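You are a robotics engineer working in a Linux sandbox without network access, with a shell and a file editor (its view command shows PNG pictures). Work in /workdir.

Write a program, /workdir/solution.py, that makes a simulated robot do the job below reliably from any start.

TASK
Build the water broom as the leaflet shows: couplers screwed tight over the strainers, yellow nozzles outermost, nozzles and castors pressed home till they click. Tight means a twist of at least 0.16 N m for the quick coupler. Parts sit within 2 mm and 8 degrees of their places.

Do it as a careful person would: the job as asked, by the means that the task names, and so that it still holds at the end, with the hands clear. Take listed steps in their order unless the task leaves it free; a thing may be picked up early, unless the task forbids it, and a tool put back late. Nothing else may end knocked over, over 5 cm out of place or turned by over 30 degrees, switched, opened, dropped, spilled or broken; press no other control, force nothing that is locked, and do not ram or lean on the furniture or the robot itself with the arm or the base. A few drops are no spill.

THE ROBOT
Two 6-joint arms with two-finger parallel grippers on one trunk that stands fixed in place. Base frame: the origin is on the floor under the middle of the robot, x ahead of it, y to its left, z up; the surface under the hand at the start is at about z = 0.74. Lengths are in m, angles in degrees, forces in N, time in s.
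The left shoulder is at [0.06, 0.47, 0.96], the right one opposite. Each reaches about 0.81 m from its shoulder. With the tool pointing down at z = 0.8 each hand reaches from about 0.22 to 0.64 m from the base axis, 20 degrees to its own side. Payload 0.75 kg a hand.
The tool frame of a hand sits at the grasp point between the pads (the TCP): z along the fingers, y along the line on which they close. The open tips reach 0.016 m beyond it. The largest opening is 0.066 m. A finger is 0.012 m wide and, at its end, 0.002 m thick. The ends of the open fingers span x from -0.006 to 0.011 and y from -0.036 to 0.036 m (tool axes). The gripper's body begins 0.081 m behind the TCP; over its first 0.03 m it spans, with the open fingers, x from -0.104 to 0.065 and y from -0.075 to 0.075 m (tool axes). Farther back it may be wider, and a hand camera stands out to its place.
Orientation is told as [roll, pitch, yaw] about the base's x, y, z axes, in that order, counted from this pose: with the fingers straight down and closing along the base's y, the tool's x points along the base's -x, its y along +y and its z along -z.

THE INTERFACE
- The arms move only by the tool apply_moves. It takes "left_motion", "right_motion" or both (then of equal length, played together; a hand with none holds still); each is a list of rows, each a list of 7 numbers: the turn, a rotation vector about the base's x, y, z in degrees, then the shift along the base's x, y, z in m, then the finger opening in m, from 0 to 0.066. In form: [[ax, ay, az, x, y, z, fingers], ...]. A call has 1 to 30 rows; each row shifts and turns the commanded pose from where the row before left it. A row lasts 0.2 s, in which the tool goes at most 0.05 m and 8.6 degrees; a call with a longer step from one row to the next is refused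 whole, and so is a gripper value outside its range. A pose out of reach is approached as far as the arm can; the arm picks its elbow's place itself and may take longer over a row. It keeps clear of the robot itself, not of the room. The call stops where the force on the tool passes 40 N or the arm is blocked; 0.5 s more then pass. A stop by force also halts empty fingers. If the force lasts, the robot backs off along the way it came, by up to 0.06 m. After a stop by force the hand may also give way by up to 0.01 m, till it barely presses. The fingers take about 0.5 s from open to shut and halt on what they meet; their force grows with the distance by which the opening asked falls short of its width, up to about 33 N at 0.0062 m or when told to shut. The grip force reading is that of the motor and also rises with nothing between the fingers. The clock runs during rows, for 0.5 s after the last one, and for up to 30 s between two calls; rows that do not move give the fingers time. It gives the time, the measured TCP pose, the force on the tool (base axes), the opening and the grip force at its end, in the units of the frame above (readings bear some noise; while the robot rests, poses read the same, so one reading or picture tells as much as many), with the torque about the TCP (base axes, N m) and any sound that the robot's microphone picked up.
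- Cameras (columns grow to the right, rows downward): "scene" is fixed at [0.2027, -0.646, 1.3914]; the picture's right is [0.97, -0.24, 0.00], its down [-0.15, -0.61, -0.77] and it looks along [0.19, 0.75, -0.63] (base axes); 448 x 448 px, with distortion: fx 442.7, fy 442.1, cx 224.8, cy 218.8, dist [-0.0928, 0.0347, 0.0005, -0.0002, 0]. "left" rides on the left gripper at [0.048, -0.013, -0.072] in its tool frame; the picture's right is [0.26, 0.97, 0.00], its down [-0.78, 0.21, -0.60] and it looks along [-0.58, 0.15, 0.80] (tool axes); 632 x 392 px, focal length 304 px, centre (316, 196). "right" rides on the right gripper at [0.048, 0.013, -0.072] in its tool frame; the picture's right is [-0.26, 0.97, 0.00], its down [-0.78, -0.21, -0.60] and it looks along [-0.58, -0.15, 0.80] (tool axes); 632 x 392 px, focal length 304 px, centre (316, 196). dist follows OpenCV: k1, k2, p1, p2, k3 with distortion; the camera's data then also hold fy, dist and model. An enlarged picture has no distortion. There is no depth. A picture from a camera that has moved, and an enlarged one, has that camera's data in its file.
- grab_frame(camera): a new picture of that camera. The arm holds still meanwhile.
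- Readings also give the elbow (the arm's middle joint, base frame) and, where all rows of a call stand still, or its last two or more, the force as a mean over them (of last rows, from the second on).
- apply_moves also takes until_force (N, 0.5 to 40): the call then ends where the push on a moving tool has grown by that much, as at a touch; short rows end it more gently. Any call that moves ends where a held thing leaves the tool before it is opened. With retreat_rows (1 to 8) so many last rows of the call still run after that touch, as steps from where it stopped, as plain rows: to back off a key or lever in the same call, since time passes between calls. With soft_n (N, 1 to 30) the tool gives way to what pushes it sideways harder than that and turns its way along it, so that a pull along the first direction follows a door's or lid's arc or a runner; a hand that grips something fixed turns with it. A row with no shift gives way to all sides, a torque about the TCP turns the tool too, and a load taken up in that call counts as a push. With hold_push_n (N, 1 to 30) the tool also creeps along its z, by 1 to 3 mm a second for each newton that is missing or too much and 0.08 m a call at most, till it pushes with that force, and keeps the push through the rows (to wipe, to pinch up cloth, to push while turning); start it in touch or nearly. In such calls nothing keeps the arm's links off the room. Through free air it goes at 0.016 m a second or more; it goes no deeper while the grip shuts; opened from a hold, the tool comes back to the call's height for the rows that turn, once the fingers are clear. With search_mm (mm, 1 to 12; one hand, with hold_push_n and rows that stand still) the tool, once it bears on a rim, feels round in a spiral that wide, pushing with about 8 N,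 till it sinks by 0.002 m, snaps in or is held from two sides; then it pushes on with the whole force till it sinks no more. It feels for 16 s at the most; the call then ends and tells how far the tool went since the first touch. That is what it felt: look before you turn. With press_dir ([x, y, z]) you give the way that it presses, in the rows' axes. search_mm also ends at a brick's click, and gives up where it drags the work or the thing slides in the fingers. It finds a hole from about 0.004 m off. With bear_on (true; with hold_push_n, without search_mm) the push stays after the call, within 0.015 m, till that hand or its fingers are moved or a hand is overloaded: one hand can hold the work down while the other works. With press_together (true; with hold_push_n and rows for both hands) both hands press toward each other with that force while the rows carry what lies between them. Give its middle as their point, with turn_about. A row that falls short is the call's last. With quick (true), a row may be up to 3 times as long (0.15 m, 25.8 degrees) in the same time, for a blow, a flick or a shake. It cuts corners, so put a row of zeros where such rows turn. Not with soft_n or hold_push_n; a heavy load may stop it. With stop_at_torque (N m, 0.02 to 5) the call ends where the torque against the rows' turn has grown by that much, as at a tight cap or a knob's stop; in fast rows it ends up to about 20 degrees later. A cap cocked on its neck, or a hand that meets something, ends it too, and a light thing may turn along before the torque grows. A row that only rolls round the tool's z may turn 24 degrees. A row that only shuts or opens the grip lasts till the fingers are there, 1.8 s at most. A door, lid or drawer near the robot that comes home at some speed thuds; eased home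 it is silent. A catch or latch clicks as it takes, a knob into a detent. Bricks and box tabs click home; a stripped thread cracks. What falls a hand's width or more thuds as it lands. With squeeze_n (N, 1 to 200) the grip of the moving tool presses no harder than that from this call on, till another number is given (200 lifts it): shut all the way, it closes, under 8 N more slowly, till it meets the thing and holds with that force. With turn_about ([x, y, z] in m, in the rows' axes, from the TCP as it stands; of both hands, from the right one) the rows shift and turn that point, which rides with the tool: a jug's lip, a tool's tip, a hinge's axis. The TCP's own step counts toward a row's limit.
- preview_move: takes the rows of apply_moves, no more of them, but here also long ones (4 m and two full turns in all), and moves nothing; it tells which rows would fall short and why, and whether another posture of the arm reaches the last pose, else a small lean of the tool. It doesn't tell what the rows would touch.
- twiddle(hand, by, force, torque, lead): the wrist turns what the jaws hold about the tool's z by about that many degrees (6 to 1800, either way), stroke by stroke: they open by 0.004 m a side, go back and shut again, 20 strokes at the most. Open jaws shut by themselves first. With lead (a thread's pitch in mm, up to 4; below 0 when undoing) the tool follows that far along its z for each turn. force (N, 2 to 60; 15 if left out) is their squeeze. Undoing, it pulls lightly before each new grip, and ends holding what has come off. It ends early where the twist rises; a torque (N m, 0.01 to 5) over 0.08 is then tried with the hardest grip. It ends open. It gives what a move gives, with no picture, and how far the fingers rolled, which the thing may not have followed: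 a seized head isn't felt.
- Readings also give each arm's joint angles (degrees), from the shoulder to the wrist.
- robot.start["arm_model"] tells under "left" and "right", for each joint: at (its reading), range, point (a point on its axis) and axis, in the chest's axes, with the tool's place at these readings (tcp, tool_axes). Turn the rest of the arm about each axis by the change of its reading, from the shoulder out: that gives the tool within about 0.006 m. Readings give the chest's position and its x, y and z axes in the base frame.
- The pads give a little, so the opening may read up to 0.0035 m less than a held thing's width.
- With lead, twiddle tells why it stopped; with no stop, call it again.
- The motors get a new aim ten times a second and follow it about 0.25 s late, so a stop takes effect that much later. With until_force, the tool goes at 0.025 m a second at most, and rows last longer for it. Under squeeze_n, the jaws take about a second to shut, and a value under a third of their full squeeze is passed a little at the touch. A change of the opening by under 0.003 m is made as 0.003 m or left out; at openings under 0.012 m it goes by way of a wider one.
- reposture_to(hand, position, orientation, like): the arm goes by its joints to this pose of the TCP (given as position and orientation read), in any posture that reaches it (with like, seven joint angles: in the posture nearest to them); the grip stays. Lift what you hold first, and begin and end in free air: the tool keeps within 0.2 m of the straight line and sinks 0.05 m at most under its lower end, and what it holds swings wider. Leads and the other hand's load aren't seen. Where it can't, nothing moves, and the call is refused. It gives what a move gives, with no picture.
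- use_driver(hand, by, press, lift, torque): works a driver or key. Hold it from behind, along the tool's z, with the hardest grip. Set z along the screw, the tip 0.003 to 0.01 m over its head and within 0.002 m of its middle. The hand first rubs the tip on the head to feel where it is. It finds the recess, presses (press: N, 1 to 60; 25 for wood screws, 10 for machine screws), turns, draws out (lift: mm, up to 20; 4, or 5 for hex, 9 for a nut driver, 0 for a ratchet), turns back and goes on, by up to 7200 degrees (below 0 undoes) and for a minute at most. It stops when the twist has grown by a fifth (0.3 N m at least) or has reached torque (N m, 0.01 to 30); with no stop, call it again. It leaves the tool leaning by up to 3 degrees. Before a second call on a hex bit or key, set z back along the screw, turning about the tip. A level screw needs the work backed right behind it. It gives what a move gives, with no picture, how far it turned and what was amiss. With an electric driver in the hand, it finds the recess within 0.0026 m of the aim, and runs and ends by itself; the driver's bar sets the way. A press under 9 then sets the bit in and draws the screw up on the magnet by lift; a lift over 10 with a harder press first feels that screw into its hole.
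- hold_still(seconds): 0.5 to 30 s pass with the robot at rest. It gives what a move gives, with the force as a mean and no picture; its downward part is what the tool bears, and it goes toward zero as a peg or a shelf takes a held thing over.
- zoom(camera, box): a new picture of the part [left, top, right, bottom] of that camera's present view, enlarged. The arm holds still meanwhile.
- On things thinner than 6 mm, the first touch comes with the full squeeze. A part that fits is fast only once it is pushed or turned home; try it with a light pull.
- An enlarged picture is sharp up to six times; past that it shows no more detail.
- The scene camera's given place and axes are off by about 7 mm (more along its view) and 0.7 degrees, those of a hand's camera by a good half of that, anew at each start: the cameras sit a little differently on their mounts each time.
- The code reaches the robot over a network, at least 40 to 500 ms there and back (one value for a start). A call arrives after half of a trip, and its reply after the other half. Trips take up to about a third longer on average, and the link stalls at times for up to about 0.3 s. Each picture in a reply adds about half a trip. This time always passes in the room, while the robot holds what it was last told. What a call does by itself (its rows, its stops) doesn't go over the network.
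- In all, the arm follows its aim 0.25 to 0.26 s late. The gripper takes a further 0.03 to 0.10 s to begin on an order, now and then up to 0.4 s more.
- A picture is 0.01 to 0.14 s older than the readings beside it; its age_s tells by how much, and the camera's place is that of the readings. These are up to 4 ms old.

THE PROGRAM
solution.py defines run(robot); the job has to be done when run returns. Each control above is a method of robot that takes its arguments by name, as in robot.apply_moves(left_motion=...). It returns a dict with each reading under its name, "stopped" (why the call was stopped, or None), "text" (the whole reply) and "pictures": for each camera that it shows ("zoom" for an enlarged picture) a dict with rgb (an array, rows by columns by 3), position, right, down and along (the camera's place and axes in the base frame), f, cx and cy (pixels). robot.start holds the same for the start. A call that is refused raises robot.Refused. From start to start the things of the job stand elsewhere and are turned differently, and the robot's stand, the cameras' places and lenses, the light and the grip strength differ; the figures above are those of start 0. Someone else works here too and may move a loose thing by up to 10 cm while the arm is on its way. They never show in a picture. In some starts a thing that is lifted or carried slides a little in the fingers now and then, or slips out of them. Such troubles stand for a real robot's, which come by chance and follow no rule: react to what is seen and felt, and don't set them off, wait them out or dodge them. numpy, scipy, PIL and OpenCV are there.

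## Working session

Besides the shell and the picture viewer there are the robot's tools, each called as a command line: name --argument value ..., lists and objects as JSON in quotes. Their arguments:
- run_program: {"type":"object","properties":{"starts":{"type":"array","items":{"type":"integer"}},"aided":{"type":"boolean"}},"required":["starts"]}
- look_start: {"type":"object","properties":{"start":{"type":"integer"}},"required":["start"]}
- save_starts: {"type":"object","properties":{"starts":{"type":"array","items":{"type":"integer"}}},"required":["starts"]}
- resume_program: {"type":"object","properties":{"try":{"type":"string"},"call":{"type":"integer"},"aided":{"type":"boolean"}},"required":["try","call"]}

Start 0 reads:
time: 0.0
left_position: [0.37, 0.1945, 1.014]
left_orientation: [0.8, 1.0, -0.1]
left_force: [-0.7, -0.4, 0.4]
left_torque: [-0.03, 0.01, -0.02]
left_width: 0.0659
left_finger_force: 0.1
left_joint angles: [41.6, 12.0, 0.0, 83.2, 0.1, 86.1, 41.4]
left_elbow: [0.1501, 0.3901, 1.241]
right_position: [0.3264, -0.1346, 0.9941]
right_orientation: [-1.0, 0.7, 0.3]
right_force: [-1.0, -0.9, -0.4]
right_torque: [-0.01, -0.01, -0.01]
right_width: 0.0659
right_finger_force: 0.1
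right_joint angles: [51.6, 15.0, 0.0, 82.7, 0.0, 83.5, 51.3]
right_elbow: [0.1441, -0.364, 1.2339]
chest position: [0.0001, -0.0002, 0.9599]
chest axes: [[1.0, 0.0, 0.0], [0.0, 1.0, 0.0], [0.0, 0.0, 1.0]]
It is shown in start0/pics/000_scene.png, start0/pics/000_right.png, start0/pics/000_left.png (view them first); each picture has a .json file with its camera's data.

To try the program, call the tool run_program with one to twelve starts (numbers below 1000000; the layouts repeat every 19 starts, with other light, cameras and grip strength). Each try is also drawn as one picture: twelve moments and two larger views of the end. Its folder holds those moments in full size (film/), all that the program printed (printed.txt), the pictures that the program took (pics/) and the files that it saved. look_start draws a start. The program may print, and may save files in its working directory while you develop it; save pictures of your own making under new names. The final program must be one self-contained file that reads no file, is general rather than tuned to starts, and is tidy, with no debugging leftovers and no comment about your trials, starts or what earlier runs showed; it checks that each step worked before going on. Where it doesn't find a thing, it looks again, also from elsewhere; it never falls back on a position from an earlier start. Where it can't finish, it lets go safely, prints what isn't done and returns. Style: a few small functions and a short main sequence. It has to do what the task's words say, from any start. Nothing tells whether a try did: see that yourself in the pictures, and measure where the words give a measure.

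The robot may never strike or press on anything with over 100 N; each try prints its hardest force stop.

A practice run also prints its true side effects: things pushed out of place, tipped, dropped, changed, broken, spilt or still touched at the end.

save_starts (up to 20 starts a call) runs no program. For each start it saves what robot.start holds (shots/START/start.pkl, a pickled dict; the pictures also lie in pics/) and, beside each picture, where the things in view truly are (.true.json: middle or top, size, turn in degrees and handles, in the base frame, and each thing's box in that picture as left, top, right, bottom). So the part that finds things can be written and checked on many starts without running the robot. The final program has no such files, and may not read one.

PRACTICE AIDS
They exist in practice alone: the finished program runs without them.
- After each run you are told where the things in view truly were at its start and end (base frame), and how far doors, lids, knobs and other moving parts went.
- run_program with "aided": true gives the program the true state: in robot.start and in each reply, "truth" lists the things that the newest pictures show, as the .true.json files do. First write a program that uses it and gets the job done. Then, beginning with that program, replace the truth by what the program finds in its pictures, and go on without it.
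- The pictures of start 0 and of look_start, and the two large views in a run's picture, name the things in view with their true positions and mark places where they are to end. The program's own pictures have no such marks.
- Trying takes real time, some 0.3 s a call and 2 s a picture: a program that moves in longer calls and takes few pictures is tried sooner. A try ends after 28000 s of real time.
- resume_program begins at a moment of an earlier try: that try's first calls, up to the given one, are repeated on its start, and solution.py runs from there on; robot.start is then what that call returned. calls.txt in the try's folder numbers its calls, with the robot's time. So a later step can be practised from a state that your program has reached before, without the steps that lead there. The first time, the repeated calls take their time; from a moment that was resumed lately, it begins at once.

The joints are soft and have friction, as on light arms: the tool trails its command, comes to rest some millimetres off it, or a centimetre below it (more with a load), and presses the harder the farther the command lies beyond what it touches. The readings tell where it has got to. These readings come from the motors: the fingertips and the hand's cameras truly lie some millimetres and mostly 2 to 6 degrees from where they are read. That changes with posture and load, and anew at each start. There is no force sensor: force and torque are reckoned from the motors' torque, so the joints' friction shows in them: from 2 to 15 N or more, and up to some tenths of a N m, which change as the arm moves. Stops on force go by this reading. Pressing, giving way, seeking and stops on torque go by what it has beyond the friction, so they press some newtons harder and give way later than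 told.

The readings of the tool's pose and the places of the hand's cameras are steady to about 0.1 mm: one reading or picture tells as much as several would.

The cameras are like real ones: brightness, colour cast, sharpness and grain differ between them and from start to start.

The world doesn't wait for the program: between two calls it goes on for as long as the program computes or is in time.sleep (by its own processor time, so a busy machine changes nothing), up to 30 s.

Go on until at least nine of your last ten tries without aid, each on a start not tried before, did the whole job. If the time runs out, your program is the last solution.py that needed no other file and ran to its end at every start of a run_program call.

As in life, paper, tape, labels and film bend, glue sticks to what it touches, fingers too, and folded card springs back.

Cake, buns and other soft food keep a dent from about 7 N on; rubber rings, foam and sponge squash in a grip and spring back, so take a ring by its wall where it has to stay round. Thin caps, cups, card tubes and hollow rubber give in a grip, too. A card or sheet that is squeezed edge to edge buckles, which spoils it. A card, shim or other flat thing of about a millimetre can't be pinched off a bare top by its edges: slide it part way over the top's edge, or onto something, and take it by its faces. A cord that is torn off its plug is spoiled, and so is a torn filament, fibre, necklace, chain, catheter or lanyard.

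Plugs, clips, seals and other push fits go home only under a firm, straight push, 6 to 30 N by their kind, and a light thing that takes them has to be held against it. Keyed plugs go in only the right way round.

```bash
cd /workdir; ls -laR . | head -50; cat start0/pics/*.json; nproc; free -g; python3 -V
```

```text
.:
total 16
drwxr-xr-x  4 agent agent 4096 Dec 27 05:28 .
drwxr-xr-x 22 root  root  4096 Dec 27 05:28 ..
drwxr-xr-x  2 agent agent 4096 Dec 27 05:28 pics
drwxr-xr-x  3 agent agent 4096 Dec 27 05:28 start0

./pics:
total 8
drwxr-xr-x 2 agent agent 4096 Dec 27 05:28 .
drwxr-xr-x 4 agent agent 4096 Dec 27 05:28 ..

./start0:
total 12
drwxr-xr-x 3 agent agent 4096 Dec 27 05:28 .
drwxr-xr-x 4 agent agent 4096 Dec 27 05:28 ..
drwxr-xr-x 2 agent agent 4096 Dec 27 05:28 pics

./start0/pics:
total 1008
drwxr-xr-x 2 agent agent   4096 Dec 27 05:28 .
drwxr-xr-x 3 agent agent   4096 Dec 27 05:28 ..
-rw-r--r-- 1 agent agent    196 Jan  1  1970 000_left.json
-rw-r--r-- 1 agent agent 343233 Jan  1  1970 000_left.png
-rw-r--r-- 1 agent agent    199 Jan  1  1970 000_right.json
-rw-r--r-- 1 agent agent 351778 Jan  1  1970 000_right.png
-rw-r--r-- 1 agent agent    276 Jan  1  1970 000_scene.json
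-rw-r--r-- 1 agent agent 313642 Jan  1  1970 000_scene.png
{"position": [0.323, 0.1812, 1.0877], "right": [-0.2542, 0.967, 0.0182], "down": [0.7858, 0.1955, 0.5868], "along": [0.5639, 0.1634, -0.8095], "f": 304.2, "cx": 316.0, "cy": 196.0, "age_s": 0.028}{"position": [0.2796, -0.1204, 1.067], "right": [0.2507, 0.9679, -0.0194], "down": [0.7837, -0.1912, 0.591], "along": [0.5682, -0.1633, -0.8065], "f": 304.2, "cx": 316.0, "cy": 196.0, "age_s": 0.024}{"position": [0.2027, -0.646, 1.3914], "right": [0.9707, -0.2401, 0.0], "down": [-0.1521, -0.615, -0.7738], "along": [0.1858, 0.7511, -0.6335], "f": 442.7, "cx": 224.8, "cy": 218.8, "fy": 442.1, "dist": [-0.0928, 0.0347, 0.0005, -0.0002, 0], "model": "radial", "age_s": 0.038}2
               total        used        free      shared  buff/cache   available
Mem:               3           0           3           0           0           3
Swap:              0           0           0
Python 3.13.15
```

View /workdir/start0/pics/000_scene.png

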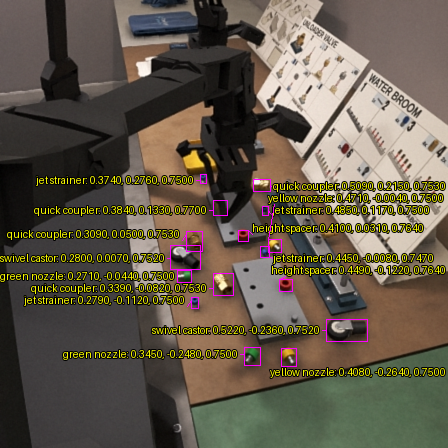

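View /workdir/start0/pics/000_right.png

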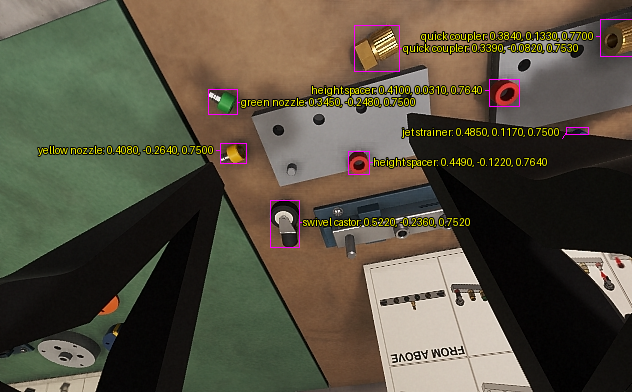

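View /workdir/start0/pics/000_left.png

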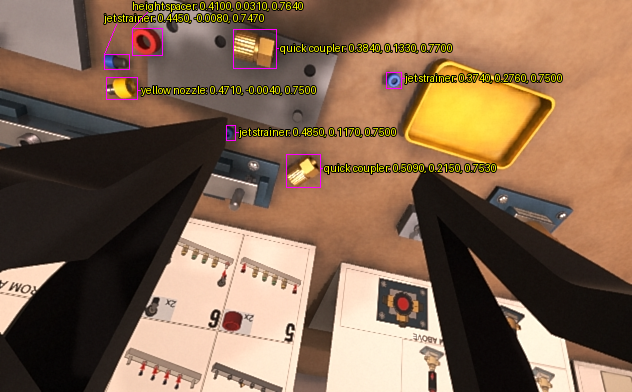

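save_starts --starts '[0,1,2,3,4,5,6,7,8,9,10,11,12,13,14,15,16,17,18]'

```text
shots/0: start.pkl, pics/000_scene.true.json, pics/000_right.true.json, pics/000_left.true.json
shots/1: start.pkl, pics/000_scene.true.json, pics/000_right.true.json, pics/000_left.true.json
shots/2: start.pkl, pics/000_scene.true.json, pics/000_right.true.json, pics/000_left.true.json
shots/3: start.pkl, pics/000_scene.true.json, pics/000_right.true.json, pics/000_left.true.json
shots/4: start.pkl, pics/000_scene.true.json, pics/000_right.true.json, pics/000_left.true.json
shots/5: start.pkl, pics/000_scene.true.json, pics/000_right.true.json, pics/000_left.true.json
shots/6: start.pkl, pics/000_scene.true.json, pics/000_right.true.json, pics/000_left.true.json
shots/7: start.pkl, pics/000_scene.true.json, pics/000_right.true.json, pics/000_left.true.json
shots/8: start.pkl, pics/000_scene.true.json, pics/000_right.true.json, pics/000_left.true.json
shots/9: start.pkl, pics/000_scene.true.json, pics/000_right.true.json, pics/000_left.true.json
shots/10: start.pkl, pics/000_scene.true.json, pics/000_right.true.json, pics/000_left.true.json
shots/11: start.pkl, pics/000_scene.true.json, pics/000_right.true.json, pics/000_left.true.json
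shots/12: start.pkl, pics/000_scene.true.json, pics/000_right.true.json, pics/000_left.true.json
shots/13: start.pkl, pics/000_scene.true.json, pics/000_right.true.json, pics/000_left.true.json
shots/14: start.pkl, pics/000_scene.true.json, pics/000_right.true.json, pics/000_left.true.json
shots/15: start.pkl, pics/000_scene.true.json, pics/000_right.true.json, pics/000_left.true.json
shots/16: start.pkl, pics/000_scene.true.json, pics/000_right.true.json, pics/000_left.true.json
shots/17: start.pkl, pics/000_scene.true.json, pics/000_right.true.json, pics/000_left.true.json
shots/18: start.pkl, pics/000_scene.true.json, pics/000_right.true.json, pics/000_left.true.json
```

look_start --start 1

```text
time: 0.0
left_position: [0.3911, 0.2856, 1.0138]
left_orientation: [0.5, 1.1, -0.1]
left_force: [0.3, -0.7, 0.6]
left_torque: [0.01, 0.03, 0.0]
left_width: 0.066
left_finger_force: 0.1
left_joint angles: [29.1, 5.1, 0.0, 92.6, 0.1, 83.5, 28.9]
left_elbow: [0.1352, 0.428, 1.254]
right_position: [0.3357, -0.1064, 0.998]
right_orientation: [-1.0, 0.8, 0.3]
right_force: [0.0, -0.5, -0.8]
right_torque: [-0.01, -0.01, 0.01]
right_width: 0.066
right_finger_force: 0.1
right_joint angles: [52.8, 20.7, 0.0, 73.5, 0.0, 87.1, 52.4]
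right_elbow: [0.1581, -0.3411, 1.2201]
chest position: [-0.0, 0.0001, 0.96]
chest axes: [[1.0, 0.0, 0.0], [0.0, 1.0, 0.0], [0.0, 0.0, 1.0]]
pictures: runs/002_start1/pics/000_scene.png, runs/002_start1/pics/000_right.png, runs/002_start1/pics/000_left.png
```

```bash
cd /workdir; ls -R shots/0; cat shots/0/pics/000_scene.true.json; echo; python3 -c "
import pickle
d=pickle.load(open('shots/0/start.pkl','rb'))
for k,v in d.items():
    if k=='pictures':
        for c,p in v.items(): print(c,{a:(b if a!='rgb' else b.shape) for a,b in p.items()})
    else: print(k,repr(v))
"; pip list 2>/dev/null
```

```text
shots/0:
pics
start.pkl

shots/0/pics:
000_left.json
000_left.png
000_left.true.json
000_right.json
000_right.png
000_right.true.json
000_scene.json
000_scene.png
000_scene.true.json
{"time_s": 0.0, "things": [{"name": "jet strainer", "centre": [0.485, 0.117, 0.75], "size": [0.013, 0.013, 0.02], "yaw": 96.0, "tilt": 0, "foot_top_z": [0.74, 0.76], "box": [262, 206, 268, 215]}, {"name": "jet strainer", "centre": [0.374, 0.276, 0.75], "size": [0.013, 0.013, 0.02], "yaw": 76.0, "tilt": 0, "foot_top_z": [0.74, 0.76], "box": [200, 174, 206, 183]}, {"name": "jet strainer", "centre": [0.279, -0.112, 0.75], "size": [0.013, 0.013, 0.02], "yaw": -61.0, "tilt": 0, "foot_top_z": [0.74, 0.76], "box": [191, 297, 198, 308]}, {"name": "jet strainer", "centre": [0.445, -0.008, 0.747], "size": [0.013, 0.013, 0.02], "yaw": -171.0, "tilt": 90, "foot_top_z": [0.739, 0.754], "box": [260, 246, 269, 257]}, {"name": "height spacer", "centre": [0.41, 0.031, 0.764], "size": [0.022, 0.022, 0.014], "yaw": -53.0, "tilt": 0, "foot_top_z": [0.757, 0.771], "box": [238, 230, 248, 241]}, {"name": "height spacer", "centre": [0.449, -0.122, 0.764], "size": [0.022, 0.022, 0.014], "yaw": -177.0, "tilt": 0,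 "foot_top_z": [0.757, 0.771], "box": [279, 279, 292, 291]}, {"name": "quick coupler", "centre": [0.509, 0.215, 0.753], "size": [0.026, 0.028, 0.036], "yaw": 146.0, "tilt": 88, "foot_top_z": [0.739, 0.766], "box": [253, 179, 270, 191]}, {"name": "quick coupler", "centre": [0.309, 0.05, 0.753], "size": [0.026, 0.028, 0.036], "yaw": 97.0, "tilt": 88, "foot_top_z": [0.739, 0.766], "box": [186, 231, 202, 251]}, {"name": "quick coupler", "centre": [0.339, -0.082, 0.753], "size": [0.026, 0.028, 0.036], "yaw": -76.0, "tilt": 88, "foot_top_z": [0.739, 0.766], "box": [213, 273, 233, 295]}, {"name": "quick coupler", "centre": [0.384, 0.133, 0.77], "size": [0.026, 0.028, 0.036], "yaw": 93.0, "tilt": 88, "foot_top_z": [0.756, 0.783], "box": [213, 200, 227, 215]}, {"name": "yellow nozzle", "centre": [0.471, -0.004, 0.75], "size": [0.021, 0.021, 0.026], "yaw": 24.0, "tilt": 90, "foot_top_z": [0.736, 0.765], "box": [268, 239, 281, 252]}, {"name": "green nozzle", "centre": [0.271, -0.044, 0.75], "size": [0.021, 0.021, 0.026], "yaw": 176.0, "tilt": 90, "foot_top_z": [0.74, 0.761], "box": [177, 270, 191, 282]}, {"name": "green nozzle", "centre": [0.345, -0.248, 0.75], "size": [0.021, 0.021, 0.026], "yaw": -136.0, "tilt": 90, "foot_top_z": [0.74, 0.761], "box": [244, 347, 260, 365]}, {"name": "yellow nozzle", "centre": [0.408, -0.264, 0.75], "size": [0.021, 0.021, 0.026], "yaw": -82.0, "tilt": 90, "foot_top_z": [0.74, 0.761], "box": [281, 348, 296, 366]}, {"name": "swivel castor", "centre": [0.28, 0.007, 0.752], "size": [0.038, 0.025, 0.067], "yaw": -150.0, "tilt": 92, "foot_top_z": [0.738, 0.766], "box": [170, 245, 200, 269]}, {"name": "swivel castor", "centre": [0.522, -0.236, 0.752], "size": [0.038, 0.025, 0.067], "yaw": -103.0, "tilt": 92, "foot_top_z": [0.739, 0.766], "box": [326, 319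, 367, 341]}]}
stopped None
text 'time: 0.0\nleft_position: [0.37, 0.1945, 1.014]\nleft_orientation: [0.8, 1.0, -0.1]\nleft_force: [-0.7, -0.4, 0.4]\nleft_torque: [-0.03, 0.01, -0.02]\nleft_width: 0.0659\nleft_finger_force: 0.1\nleft_joint angles: [41.6, 12.0, 0.0, 83.2, 0.1, 86.1, 41.4]\nleft_elbow: [0.1501, 0.3901, 1.241]\nright_position: [0.3264, -0.1346, 0.9941]\nright_orientation: [-1.0, 0.7, 0.3]\nright_force: [-1.0, -0.9, -0.4]\nright_torque: [-0.01, -0.01, -0.01]\nright_width: 0.0659\nright_finger_force: 0.1\nright_joint angles: [51.6, 15.0, 0.0, 82.7, 0.0, 83.5, 51.3]\nright_elbow: [0.1441, -0.364, 1.2339]\nchest position: [0.0001, -0.0002, 0.9599]\nchest axes: [[1.0, 0.0, 0.0], [0.0, 1.0, 0.0], [0.0, 0.0, 1.0]]'
time 0.0
left_position [0.37, 0.1945, 1.014]
left_orientation [0.8, 1.0, -0.1]
left_force [-0.7, -0.4, 0.4]
left_torque [-0.03, 0.01, -0.02]
left_width 0.0659
left_finger_force 0.1
left_joint angles [41.6, 12.0, 0.0, 83.2, 0.1, 86.1, 41.4]
left_elbow [0.1501, 0.3901, 1.241]
right_position [0.3264, -0.1346, 0.9941]
right_orientation [-1.0, 0.7, 0.3]
right_force [-1.0, -0.9, -0.4]
right_torque [-0.01, -0.01, -0.01]
right_width 0.0659
right_finger_force 0.1
right_joint angles [51.6, 15.0, 0.0, 82.7, 0.0, 83.5, 51.3]
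right_elbow [0.1441, -0.364, 1.2339]
chest position [0.0001, -0.0002, 0.9599]
chest axes [[1.0, 0.0, 0.0], [0.0, 1.0, 0.0], [0.0, 0.0, 1.0]]
scene {'position': array([ 0.2027, -0.646 ,  1.3914]), 'right': array([ 0.9707, -0.2401,  0.    ]), 'down': array([-0.1521, -0.615 , -0.7738]), 'along': array([ 0.1858,  0.7511, -0.6335]), 'f': 442.7, 'cx': 224.8, 'cy': 218.8, 'fy': 442.1, 'dist': array([-0.0928,  0.0347,  0.0005, -0.0002,  0.    ]), 'model': 'radial', 'age_s': 0.038, 'rgb': (448, 448, 3)}
right {'position': array([ 0.2796, -0.1204,  1.067 ]), 'right': array([ 0.2507,  0.9679, -0.0194]), 'down': array([ 0.7837, -0.1912,  0.591 ]), 'along': array([ 0.5682, -0.1633, -0.8065]), 'f': 304.2, 'cx': 316.0, 'cy': 196.0, 'age_s': 0.024, 'rgb': (392, 632, 3)}
left {'position': array([0.323 , 0.1812, 1.0877]), 'right': array([-0.2542,  0.967 ,  0.0182]), 'down': array([0.7858, 0.1955, 0.5868]), 'along': array([ 0.5639,  0.1634, -0.8095]), 'f': 304.2, 'cx': 316.0, 'cy': 196.0, 'age_s': 0.028, 'rgb': (392, 632, 3)}
arm_model {'left': {'at': [41.61, 11.99, 0.0, 83.22, 0.06, 86.08, 41.44], 'range': [[-175.0, 175.0], [-104.0, 70.0], [0.0, 0.0], [2.0, 178.0], [-175.0, 175.0], [-105.0, 126.0], [-175.0, 175.0]], 'point': [[0.06, 0.47, -0.048], [0.06, 0.47, 0.0], [0.06, 0.47, 0.0], [0.1501, 0.39, 0.2811], [0.2991, 0.2577, 0.2629], [0.3735, 0.1916, 0.2539], [0.3717, 0.1931, 0.1491]], 'axis': [[0.0, 0.0, -1.0], [0.664, 0.7477, 0.0], [0.0, 0.0, 0.0], [0.664, 0.7477, 0.0], [-0.7446, 0.6613, 0.0908], [0.6639, 0.7478, -0.0011], [0.0175, -0.0141, 0.9997]], 'slides': [False, False, False, False, False, False, False], 'tcp': [0.3701, 0.1944, 0.0542], 'tool_axes': [[-0.9999, 0.0019, 0.0167], [0.0021, 0.9999, 0.0141], [-0.0167, 0.0141, -0.9998]]}, 'right': {'at': [51.58, 15.05, 0.0, 82.7, -0.02,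 83.5, 51.25], 'range': [[-175.0, 175.0], [-104.0, 70.0], [0.0, 0.0], [2.0, 178.0], [-175.0, 175.0], [-105.0, 126.0], [-175.0, 175.0]], 'point': [[0.06, -0.47, -0.0481], [0.06, -0.47, 0.0], [0.06, -0.47, 0.0], [0.1441, -0.3639, 0.2743], [0.2673, -0.2087, 0.2473], [0.3289, -0.131, 0.2338], [0.3275, -0.1328, 0.1291]], 'axis': [[0.0, 0.0, 1.0], [-0.7835, 0.6214, 0.0], [0.0, 0.0, 0.0], [-0.7835, 0.6214, 0.0], [0.6157, 0.7763, -0.1349], [-0.7835, 0.6214, -0.0003], [-0.0133, -0.0173, -0.9998]], 'slides': [False, False, False, False, False, False, False], 'tcp': [0.3263, -0.1345, 0.0341], 'tool_axes': [[-0.9999, -0.0048, 0.0126], [-0.005, 0.9998, -0.0172], [-0.0125, -0.0173, -0.9998]]}}
```

View /workdir/runs/002_start1/pics/000_scene.png

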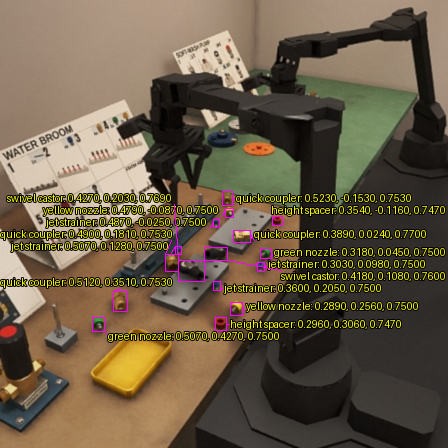

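```bash
cd /workdir; mkdir -p v; python3 -c "
import pickle,numpy as np
from PIL import Image
ims=[]
for s in range(19):
    d=pickle.load(open(f'shots/{s}/start.pkl','rb'))
    ims.append(d['pictures']['scene']['rgb'] if 'pictures' in d else d['scene']['rgb'])
    p=d['pictures']['scene']
    print(s,p['position'],p['along'],p['f'],p['rgb'].shape,d['left_position'],d['right_position'],d['chest position'], d['pictures']['left']['f'])
ims.append(ims[0]*0)
Image.fromarray(np.vstack([np.hstack(ims[i*4:i*4+4]) for i in range(3)])).save('v/a.png')
Image.fromarray(np.vstack([np.hstack(ims[i*4:i*4+4]) for i in range(3,5)])).save('v/b.png')
"; python3 -c "
import numpy,scipy,cv2,PIL;print(numpy.__version__,scipy.__version__,cv2.__version__,PIL.__version__)"; python3 -c "import torch"; python3 -c "import matplotlib"; which gcc g++ cc; lscpu | head -40
```

```text
0 [ 0.2027 -0.646   1.3914] [ 0.1858  0.7511 -0.6335] 442.7 (448, 448, 3) [0.37, 0.1945, 1.014] [0.3264, -0.1346, 0.9941] [0.0001, -0.0002, 0.9599] 304.2
1 [-0.1062  1.0489  1.4872] [ 0.4014 -0.7582 -0.5138] 549.9 (448, 448, 3) [0.3911, 0.2856, 1.0138] [0.3357, -0.1064, 0.998] [-0.0, 0.0001, 0.96] 304.2
2 [0.3533 0.6726 1.5023] [ 0.1311 -0.6666 -0.7338] 457.3 (448, 448, 3) [0.3321, 0.1198, 0.9888] [0.2732, -0.0949, 1.0815] [-0.0001, -0.0001, 0.9599] 304.2
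3 [0.1231 0.3085 2.0463] [ 0.2082 -0.2803 -0.9371] 539.7 (448, 448, 3) [0.3273, 0.1344, 0.9881] [0.302, -0.1844, 1.0791] [-0.0001, 0.0001, 0.96] 304.2
4 [ 0.0731 -0.6804  1.3513] [ 0.4509  0.6653 -0.5949] 549.9 (448, 448, 3) [0.3365, 0.1084, 1.0405] [0.3277, -0.2598, 1.0865] [-0.0, 0.0, 0.9601] 304.2
5 [ 0.1452 -0.651   1.1239] [ 0.3677  0.8778 -0.307 ] 489.4 (448, 448, 3) [0.3605, 0.213, 1.0407] [0.347, -0.0576, 1.0161] [-0.0, -0.0001, 0.9601] 304.2
6 [ 0.3052 -0.5017  1.5412] [ 0.2452  0.555  -0.7949] 498.4 (448, 448, 3) [0.2604, 0.1286, 1.0791] [0.2642, -0.1177, 1.0632] [0.0001, -0.0, 0.96] 304.2
7 [0.012  0.1784 2.0492] [ 0.2898 -0.165  -0.9428] 549.9 (448, 448, 3) [0.2832, 0.0561, 1.0389] [0.3111, -0.1679, 1.0924] [0.0, 0.0001, 0.96] 304.2
8 [0.0277 0.8857 1.2209] [ 0.4694 -0.7744 -0.4242] 549.9 (448, 448, 3) [0.4326, 0.3712, 1.0512] [0.3494, -0.0353, 0.962] [0.0, -0.0001, 0.9601] 304.2
9 [ 0.0785 -0.3091  1.5889] [ 0.3167  0.4962 -0.8084] 429.2 (448, 448, 3) [0.3637, 0.2062, 1.0348] [0.3286, -0.1276, 0.9969] [-0.0001, -0.0001, 0.9599] 304.2
10 [-0.2644 -0.4627  1.831 ] [ 0.4832  0.4214 -0.7674] 549.9 (448, 448, 3) [0.3754, 0.1828, 0.9988] [0.378, -0.175, 0.9934] [0.0001, 0.0001, 0.96] 304.2
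11 [0.3314 0.5715 1.5092] [ 0.1996 -0.6511 -0.7322] 473.8 (448, 448, 3) [0.3433, 0.0825, 1.0032] [0.31, -0.1694, 1.087] [-0.0001, -0.0001, 0.9599] 304.2
12 [0.3428 0.5873 1.4826] [ 0.1681 -0.6347 -0.7543] 428.2 (448, 448, 3) [0.2753, 0.0909, 1.0587] [0.3615, -0.2085, 1.0448] [-0.0, 0.0001, 0.96] 304.2
13 [0.1728 1.0867 1.3842] [ 0.1933 -0.8872 -0.4189] 536.3 (448, 448, 3) [0.2648, 0.1178, 1.0699] [0.3099, -0.171, 1.0618] [-0.0001, 0.0, 0.9602] 304.2
14 [-0.0739 -0.3539  1.4626] [ 0.5052  0.4941 -0.7076] 397.6 (448, 448, 3) [0.376, 0.1818, 0.9868] [0.412, -0.2375, 1.0166] [0.0, -0.0001, 0.9601] 304.2
15 [-0.0313  0.2141  1.5734] [ 0.4891 -0.405  -0.7725] 407.1 (448, 448, 3) [0.3411, 0.0901, 0.9934] [0.3428, -0.2391, 1.034] [-0.0001, -0.0, 0.96] 304.2
16 [0.1537 0.6    1.4731] [ 0.3246 -0.645  -0.6918] 469.1 (448, 448, 3) [0.2712, 0.1036, 1.066] [0.3523, -0.2244, 1.0618] [-0.0, -0.0002, 0.96] 304.2
17 [-0.2503 -0.4703  1.2361] [ 0.7415  0.5388 -0.3999] 549.9 (448, 448, 3) [0.2803, 0.0717, 1.0793] [0.3689, -0.1957, 1.0309] [-0.0001, -0.0002, 0.96] 304.2
18 [ 0.1612 -0.7345  1.3651] [ 0.3498  0.7414 -0.5727] 499.8 (448, 448, 3) [0.3501, 0.0447, 1.0024] [0.3754, -0.2345, 1.049] [0.0, 0.0, 0.96] 304.2
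2.3.5 1.16.1 4.12.0 12.3.0Traceback (most recent call last):
  File "<string>", line 1, in <module>
    import torch
ModuleNotFoundError: No module named 'torch'
Traceback (most recent call last):
  File "<string>", line 1, in <module>
    import matplotlib
ModuleNotFoundError: No module named 'matplotlib'
which: no gcc in (/usr/local/sbin:/usr/local/bin:/usr/sbin:/usr/bin:/sbin:/bin)
which: no g++ in (/usr/local/sbin:/usr/local/bin:/usr/sbin:/usr/bin:/sbin:/bin)
which: no cc in (/usr/local/sbin:/usr/local/bin:/usr/sbin:/usr/bin:/sbin:/bin)
bash: lscpu: command not found
```

View /workdir/v/a.png

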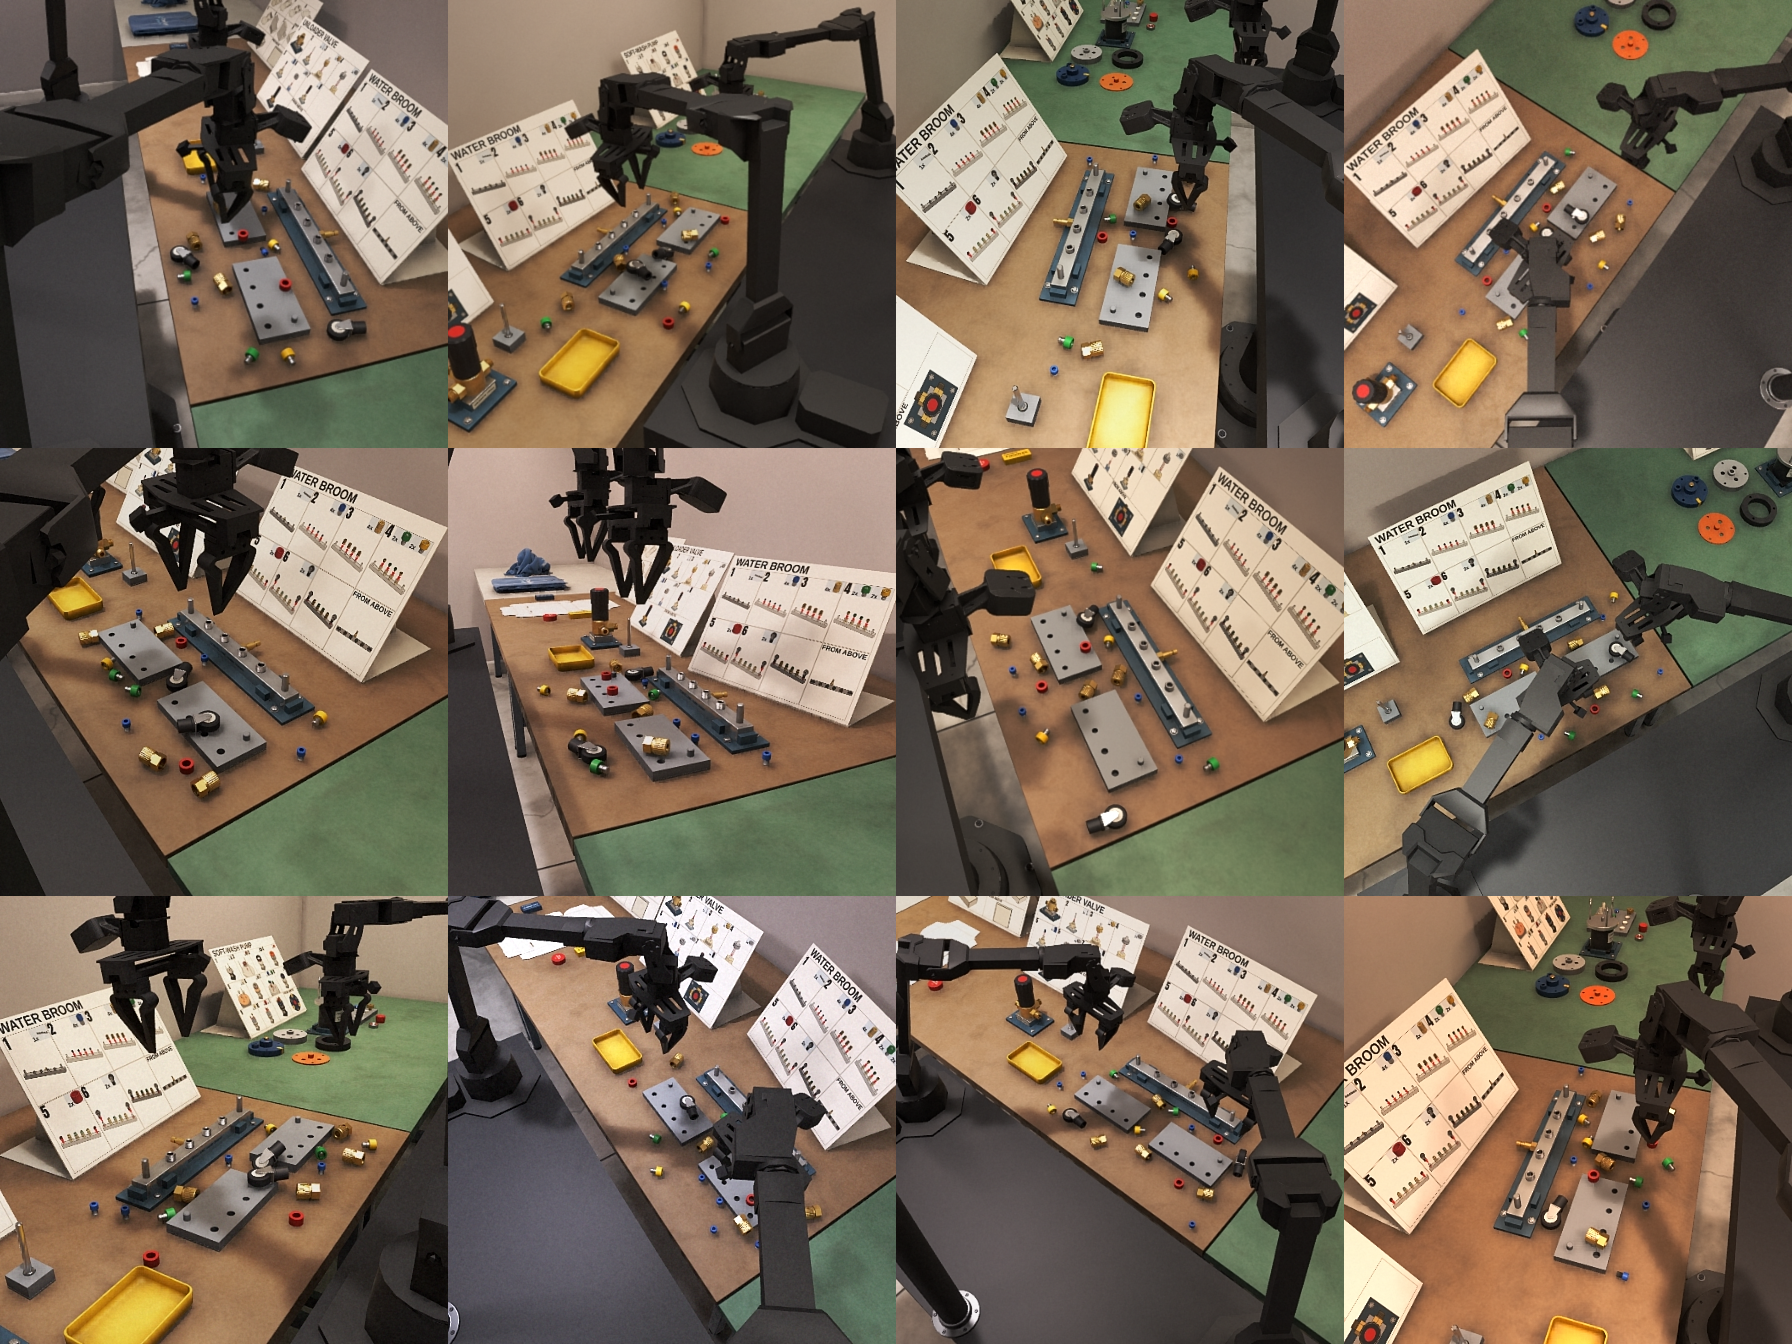

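```bash
cd /workdir; python3 -c "
import json
for s in range(19):
    T={}
    for c in ['scene','left','right']:
        for t in json.load(open(f'shots/{s}/pics/000_{c}.true.json'))['things']:
            T[(t['name'],tuple(t['centre']))]=t
    print('start',s,len(T))
    print('  '+' | '.join(f\"{k[0].split()[-1][:4] if 'nozzle' not in k[0] else k[0][:3]} {t['centre'][0]:.2f},{t['centre'][1]:.2f},{t['centre'][2]:.3f} y{t['yaw']:.0f} t{t['tilt']}\" for k,t in sorted(T.items())))
"
cat > solution.py <<'E'
import numpy as np
from PIL import Image
def run(robot):
    print(robot.start.get('truth'))
    print([a for a in dir(robot)])
    r=robot.zoom(camera='scene',box=[300,60,448,208])
    print(r['text'], {k:(v if k!='rgb' else v.shape) for k,v in r['pictures']['zoom'].items()})
    r=robot.zoom(camera='scene',box=[290,160,438,308])
    r=robot.apply_moves(right_motion=[[0,-4,0,0,0.0,0.0,0.066]]*10,left_motion=[[0,-4,0,0,0.0,0.0,0.066]]*10)
    print(r['text']); print(r.keys(), r['pictures'].keys())
    r=robot.grab_frame(camera='right')
    print(r['text']); print(r.keys(), r['pictures'].keys())
    r=robot.grab_frame(camera='left')
E
```

```text
start 0 16
  gre 0.27,-0.04,0.750 y176 t90 | gre 0.34,-0.25,0.750 y-136 t90 | spac 0.41,0.03,0.764 y-53 t0 | spac 0.45,-0.12,0.764 y-177 t0 | stra 0.28,-0.11,0.750 y-61 t0 | stra 0.37,0.28,0.750 y76 t0 | stra 0.45,-0.01,0.747 y-171 t90 | stra 0.48,0.12,0.750 y96 t0 | coup 0.31,0.05,0.753 y97 t88 | coup 0.34,-0.08,0.753 y-76 t88 | coup 0.38,0.13,0.770 y93 t88 | coup 0.51,0.21,0.753 y146 t88 | cast 0.28,0.01,0.752 y-150 t92 | cast 0.52,-0.24,0.752 y-103 t92 | yel 0.41,-0.26,0.750 y-82 t90 | yel 0.47,-0.00,0.750 y24 t90
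start 1 16
  gre 0.32,0.04,0.750 y75 t90 | gre 0.51,0.43,0.750 y141 t90 | spac 0.30,0.31,0.747 y7 t0 | spac 0.35,-0.12,0.747 y57 t0 | stra 0.30,0.10,0.750 y-129 t0 | stra 0.36,0.20,0.750 y150 t0 | stra 0.49,-0.03,0.750 y104 t0 | stra 0.51,0.13,0.750 y-9 t0 | coup 0.39,0.02,0.770 y-136 t88 | coup 0.49,0.18,0.753 y132 t88 | coup 0.51,0.35,0.753 y-46 t88 | coup 0.52,-0.15,0.753 y-58 t88 | cast 0.42,0.11,0.760 y-6 t114 | cast 0.43,0.20,0.769 y65 t92 | yel 0.29,0.26,0.750 y89 t90 | yel 0.48,-0.09,0.750 y130 t90
start 2 16
  gre 0.49,0.01,0.750 y21 t90 | gre 0.51,0.31,0.750 y-8 t90 | spac 0.36,-0.01,0.747 y15 t0 | spac 0.50,0.06,0.747 y-144 t0 | stra 0.42,-0.22,0.750 y-23 t0 | stra 0.43,0.04,0.750 y174 t0 | stra 0.51,0.37,0.750 y-178 t0 | stra 0.58,-0.18,0.750 y48 t0 | coup 0.34,-0.16,0.753 y-39 t88 | coup 0.43,-0.04,0.770 y-116 t88 | coup 0.43,0.17,0.770 y-24 t88 | coup 0.46,0.32,0.753 y25 t88 | cast 0.34,-0.07,0.759 y85 t76 | cast 0.36,0.04,0.752 y-27 t92 | yel 0.30,0.12,0.750 y-82 t90 | yel 0.35,0.18,0.750 y150 t90
start 3 16
  gre 0.33,0.23,0.750 y163 t90 | gre 0.53,-0.23,0.750 y-152 t90 | spac 0.48,-0.06,0.747 y85 t0 | spac 0.48,0.18,0.747 y-72 t0 | stra 0.27,0.04,0.750 y10 t0 | stra 0.31,-0.20,0.750 y-70 t0 | stra 0.48,0.27,0.750 y74 t0 | stra 0.49,0.09,0.750 y-176 t0 | coup 0.30,-0.14,0.753 y119 t88 | coup 0.33,-0.08,0.753 y56 t88 | coup 0.38,0.23,0.753 y150 t90 | coup 0.49,-0.12,0.753 y-24 t88 | cast 0.40,-0.09,0.769 y-90 t92 | cast 0.42,-0.00,0.752 y82 t92 | yel 0.27,-0.02,0.750 y-178 t90 | yel 0.47,-0.01,0.750 y-101 t90
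start 4 16
  gre 0.34,0.07,0.750 y-62 t90 | gre 0.35,0.02,0.750 y127 t90 | spac 0.34,-0.19,0.747 y-93 t180 | spac 0.50,0.10,0.747 y172 t0 | stra 0.30,-0.06,0.750 y33 t0 | stra 0.47,0.23,0.750 y33 t0 | stra 0.49,-0.27,0.750 y-134 t0 | stra 0.50,0.02,0.750 y-61 t0 | coup 0.30,-0.15,0.753 y-68 t88 | coup 0.34,-0.24,0.753 y-176 t88 | coup 0.35,0.21,0.753 y-10 t88 | coup 0.49,0.15,0.753 y171 t88 | cast 0.39,-0.14,0.769 y68 t92 | cast 0.44,-0.00,0.752 y-57 t92 | yel 0.35,0.11,0.750 y21 t90 | yel 0.56,-0.23,0.750 y-162 t90
start 5 16
  gre 0.31,-0.02,0.750 y-143 t90 | gre 0.49,0.23,0.750 y28 t90 | spac 0.41,0.24,0.764 y-9 t0 | spac 0.42,0.33,0.764 y-19 t0 | stra 0.47,0.07,0.750 y62 t0 | stra 0.47,0.01,0.750 y1 t0 | stra 0.49,0.29,0.750 y36 t0 | stra 0.55,-0.09,0.750 y5 t0 | coup 0.34,0.27,0.753 y-43 t88 | coup 0.39,-0.02,0.770 y136 t88 | coup 0.43,0.14,0.753 y-149 t88 | coup 0.47,0.42,0.753 y-95 t88 | cast 0.30,0.03,0.752 y24 t92 | cast 0.50,0.35,0.752 y-86 t92 | yel 0.28,0.33,0.750 y126 t90 | yel 0.30,0.08,0.750 y-108 t90
start 6 16
  gre 0.60,-0.20,0.750 y-171 t90 | gre 0.61,0.36,0.750 y-34 t90 | spac 0.39,0.08,0.747 y28 t0 | spac 0.50,0.13,0.764 y138 t0 | stra 0.33,0.04,0.750 y-27 t0 | stra 0.34,0.14,0.750 y-40 t0 | stra 0.54,-0.02,0.750 y126 t0 | stra 0.55,-0.17,0.750 y155 t0 | coup 0.34,0.23,0.753 y144 t88 | coup 0.40,0.14,0.753 y-81 t88 | coup 0.46,0.03,0.753 y-43 t90 | coup 0.53,0.04,0.753 y51 t88 | cast 0.40,-0.22,0.752 y86 t92 | cast 0.54,0.21,0.758 y-54 t75 | yel 0.35,-0.03,0.750 y35 t90 | yel 0.55,0.13,0.750 y-122 t90
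start 7 16
  gre 0.28,0.03,0.750 y38 t90 | gre 0.28,-0.17,0.750 y-144 t90 | spac 0.30,-0.05,0.747 y-166 t0 | spac 0.49,0.09,0.747 y-13 t0 | stra 0.30,0.10,0.750 y-178 t0 | stra 0.31,-0.25,0.750 y-165 t0 | stra 0.34,0.10,0.750 y37 t0 | stra 0.51,-0.20,0.750 y63 t0 | coup 0.33,-0.09,0.753 y180 t88 | coup 0.40,0.18,0.769 y-50 t89 | coup 0.48,-0.10,0.753 y180 t90 | coup 0.48,0.20,0.753 y-83 t88 | cast 0.40,-0.18,0.769 y112 t92 | cast 0.45,0.25,0.752 y-121 t92 | yel 0.48,0.05,0.750 y132 t90 | yel 0.54,-0.25,0.750 y141 t90
start 8 16
  gre 0.36,0.03,0.750 y-54 t90 | gre 0.48,0.34,0.750 y55 t90 | spac 0.31,0.24,0.747 y16 t0 | spac 0.44,0.43,0.747 y43 t0 | stra 0.33,0.09,0.750 y-51 t0 | stra 0.48,0.15,0.750 y102 t0 | stra 0.54,0.37,0.750 y145 t0 | stra 0.59,0.38,0.750 y49 t0 | coup 0.29,0.03,0.753 y-178 t88 | coup 0.32,0.17,0.753 y-149 t88 | coup 0.35,-0.06,0.753 y-101 t88 | coup 0.48,0.28,0.753 y9 t88 | cast 0.38,0.19,0.769 y131 t92 | cast 0.41,0.12,0.763 y160 t119 | yel 0.29,-0.04,0.750 y31 t90 | yel 0.48,-0.01,0.750 y-28 t90
start 9 16
  gre 0.33,0.18,0.750 y117 t90 | gre 0.50,0.13,0.750 y-107 t90 | spac 0.37,0.36,0.747 y13 t0 | spac 0.41,-0.07,0.764 y-58 t0 | stra 0.31,-0.08,0.750 y103 t0 | stra 0.36,-0.04,0.750 y-22 t0 | stra 0.36,0.03,0.750 y144 t0 | stra 0.37,-0.16,0.750 y15 t0 | coup 0.36,-0.11,0.769 y-178 t90 | coup 0.41,0.10,0.753 y-80 t88 | coup 0.50,0.36,0.753 y-155 t88 | coup 0.51,-0.16,0.753 y-25 t88 | cast 0.44,0.20,0.769 y163 t92 | cast 0.50,0.04,0.755 y-47 t100 | yel 0.28,0.10,0.750 y138 t90 | yel 0.48,-0.04,0.750 y109 t90
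start 10 16
  gre 0.49,0.23,0.750 y-101 t90 | gre 0.49,0.03,0.750 y124 t90 | spac 0.33,-0.11,0.747 y-114 t0 | spac 0.50,-0.11,0.747 y45 t0 | stra 0.26,-0.20,0.750 y96 t0 | stra 0.37,0.32,0.750 y11 t0 | stra 0.44,0.29,0.750 y89 t0 | stra 0.48,-0.04,0.750 y176 t0 | coup 0.30,0.11,0.753 y-30 t88 | coup 0.34,0.01,0.753 y-96 t88 | coup 0.35,-0.17,0.753 y-157 t88 | coup 0.49,0.08,0.753 y-18 t89 | cast 0.31,0.21,0.752 y174 t92 | cast 0.47,-0.19,0.757 y-158 t84 | yel 0.30,0.28,0.750 y71 t90 | yel 0.39,0.06,0.750 y-52 t90
start 11 16
  gre 0.30,-0.04,0.750 y134 t90 | gre 0.36,0.01,0.750 y-7 t90 | spac 0.34,-0.10,0.747 y81 t0 | spac 0.44,0.03,0.764 y-173 t0 | stra 0.33,0.06,0.750 y149 t0 | stra 0.34,0.21,0.747 y87 t90 | stra 0.49,0.00,0.750 y32 t0 | stra 0.55,-0.27,0.750 y35 t0 | coup 0.33,-0.19,0.753 y165 t88 | coup 0.40,0.16,0.770 y167 t88 | coup 0.42,-0.01,0.753 y-25 t88 | coup 0.49,-0.18,0.753 y-101 t88 | cast 0.38,-0.26,0.752 y-17 t92 | cast 0.49,0.13,0.752 y166 t92 | yel 0.47,-0.06,0.750 y-105 t90 | yel 0.49,-0.11,0.750 y154 t90
start 12 16
  gre 0.35,0.09,0.750 y-105 t90 | gre 0.54,-0.20,0.750 y-93 t90 | spac 0.35,0.29,0.747 y23 t0 | spac 0.42,-0.07,0.764 y-65 t0 | stra 0.41,0.06,0.750 y118 t0 | stra 0.45,0.02,0.750 y-13 t0 | stra 0.50,0.17,0.750 y143 t180 | stra 0.51,0.08,0.750 y-165 t0 | coup 0.31,-0.15,0.753 y30 t88 | coup 0.32,0.02,0.753 y-7 t88 | coup 0.47,0.29,0.753 y4 t88 | coup 0.48,-0.21,0.753 y-99 t88 | cast 0.29,0.20,0.752 y172 t92 | cast 0.31,-0.08,0.752 y-27 t92 | yel 0.30,0.10,0.750 y65 t90 | yel 0.45,0.06,0.750 y-97 t90
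start 13 16
  gre 0.31,0.04,0.750 y51 t90 | gre 0.32,-0.02,0.750 y-107 t90 | spac 0.36,0.01,0.747 y118 t0 | spac 0.40,-0.08,0.764 y-3 t0 | stra 0.28,0.11,0.750 y-64 t0 | stra 0.31,-0.15,0.750 y71 t0 | stra 0.32,0.10,0.750 y0 t0 | stra 0.41,-0.01,0.750 y-25 t0 | coup 0.38,-0.26,0.753 y100 t88 | coup 0.45,0.25,0.753 y132 t88 | coup 0.49,-0.14,0.753 y86 t88 | coup 0.49,0.12,0.753 y-58 t88 | cast 0.45,0.01,0.752 y72 t92 | cast 0.49,-0.26,0.752 y-173 t92 | yel 0.27,-0.09,0.750 y17 t90 | yel 0.28,0.21,0.750 y52 t90
start 14 16
  gre 0.49,-0.05,0.750 y43 t90 | gre 0.55,0.28,0.750 y-89 t90 | spac 0.33,0.03,0.747 y-117 t0 | spac 0.40,0.15,0.764 y35 t0 | stra 0.33,0.09,0.750 y81 t0 | stra 0.36,0.22,0.750 y-162 t0 | stra 0.46,0.25,0.750 y132 t0 | stra 0.47,-0.18,0.750 y155 t0 | coup 0.31,0.20,0.753 y59 t88 | coup 0.32,-0.22,0.753 y73 t88 | coup 0.34,-0.17,0.758 y-175 t0 | coup 0.52,-0.22,0.753 y78 t88 | cast 0.32,-0.04,0.752 y145 t92 | cast 0.36,0.27,0.752 y67 t92 | yel 0.29,0.13,0.750 y-17 t90 | yel 0.30,-0.14,0.750 y-173 t90
start 15 16
  gre 0.32,-0.18,0.750 y-65 t90 | gre 0.54,0.07,0.750 y22 t90 | spac 0.38,-0.30,0.747 y-139 t0 | spac 0.54,-0.23,0.747 y-59 t0 | stra 0.32,-0.10,0.750 y-86 t0 | stra 0.35,0.02,0.750 y104 t0 | stra 0.36,-0.03,0.750 y50 t0 | stra 0.46,-0.33,0.750 y178 t0 | coup 0.37,-0.09,0.753 y88 t88 | coup 0.40,0.11,0.753 y-130 t88 | coup 0.42,0.18,0.753 y98 t88 | coup 0.46,-0.05,0.753 y-117 t88 | cast 0.45,-0.18,0.769 y34 t92 | cast 0.47,0.09,0.769 y42 t92 | yel 0.38,-0.15,0.750 y48 t90 | yel 0.47,0.21,0.750 y-62 t90
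start 16 16
  gre 0.29,0.02,0.750 y126 t90 | gre 0.56,-0.25,0.750 y119 t90 | spac 0.36,-0.03,0.751 y-104 t90 | spac 0.50,-0.05,0.751 y55 t24 | stra 0.32,0.13,0.750 y177 t0 | stra 0.33,-0.11,0.750 y57 t0 | stra 0.34,0.02,0.750 y41 t0 | stra 0.50,0.00,0.750 y48 t0 | coup 0.31,0.09,0.753 y155 t88 | coup 0.42,0.28,0.753 y-170 t88 | coup 0.43,0.16,0.770 y-101 t88 | coup 0.44,0.01,0.753 y15 t88 | cast 0.31,-0.20,0.752 y-97 t92 | cast 0.44,0.08,0.769 y104 t92 | yel 0.33,0.26,0.750 y146 t90 | yel 0.38,-0.27,0.750 y-115 t90
start 17 16
  gre 0.39,-0.21,0.750 y-30 t90 | gre 0.57,0.31,0.750 y-121 t90 | spac 0.31,0.17,0.747 y-14 t0 | spac 0.32,-0.12,0.747 y-76 t0 | stra 0.29,-0.20,0.750 y38 t0 | stra 0.48,0.16,0.750 y-107 t0 | stra 0.48,0.07,0.750 y110 t0 | stra 0.50,0.03,0.750 y81 t0 | coup 0.32,0.26,0.753 y-81 t88 | coup 0.35,-0.04,0.753 y16 t88 | coup 0.35,0.19,0.761 y-156 t50 | coup 0.42,-0.08,0.770 y20 t88 | cast 0.44,-0.01,0.769 y-32 t92 | cast 0.46,-0.20,0.759 y-8 t110 | yel 0.27,0.17,0.750 y86 t90 | yel 0.30,0.01,0.750 y120 t90
start 18 16
  gre 0.28,-0.26,0.750 y-144 t90 | gre 0.29,-0.01,0.750 y-23 t90 | spac 0.45,0.07,0.764 y-63 t0 | spac 0.50,-0.14,0.747 y-65 t0 | stra 0.36,0.01,0.750 y-126 t0 | stra 0.50,0.29,0.750 y-73 t0 | stra 0.54,-0.23,0.750 y-140 t0 | stra 0.57,-0.23,0.750 y96 t0 | coup 0.30,0.15,0.753 y-117 t88 | coup 0.41,0.27,0.753 y54 t88 | coup 0.41,-0.18,0.770 y-128 t88 | coup 0.49,-0.28,0.753 y-167 t88 | cast 0.44,0.16,0.769 y136 t92 | cast 0.45,-0.01,0.752 y46 t92 | yel 0.33,-0.11,0.750 y-31 t90 | yel 0.35,-0.30,0.750 y-74 t90
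```

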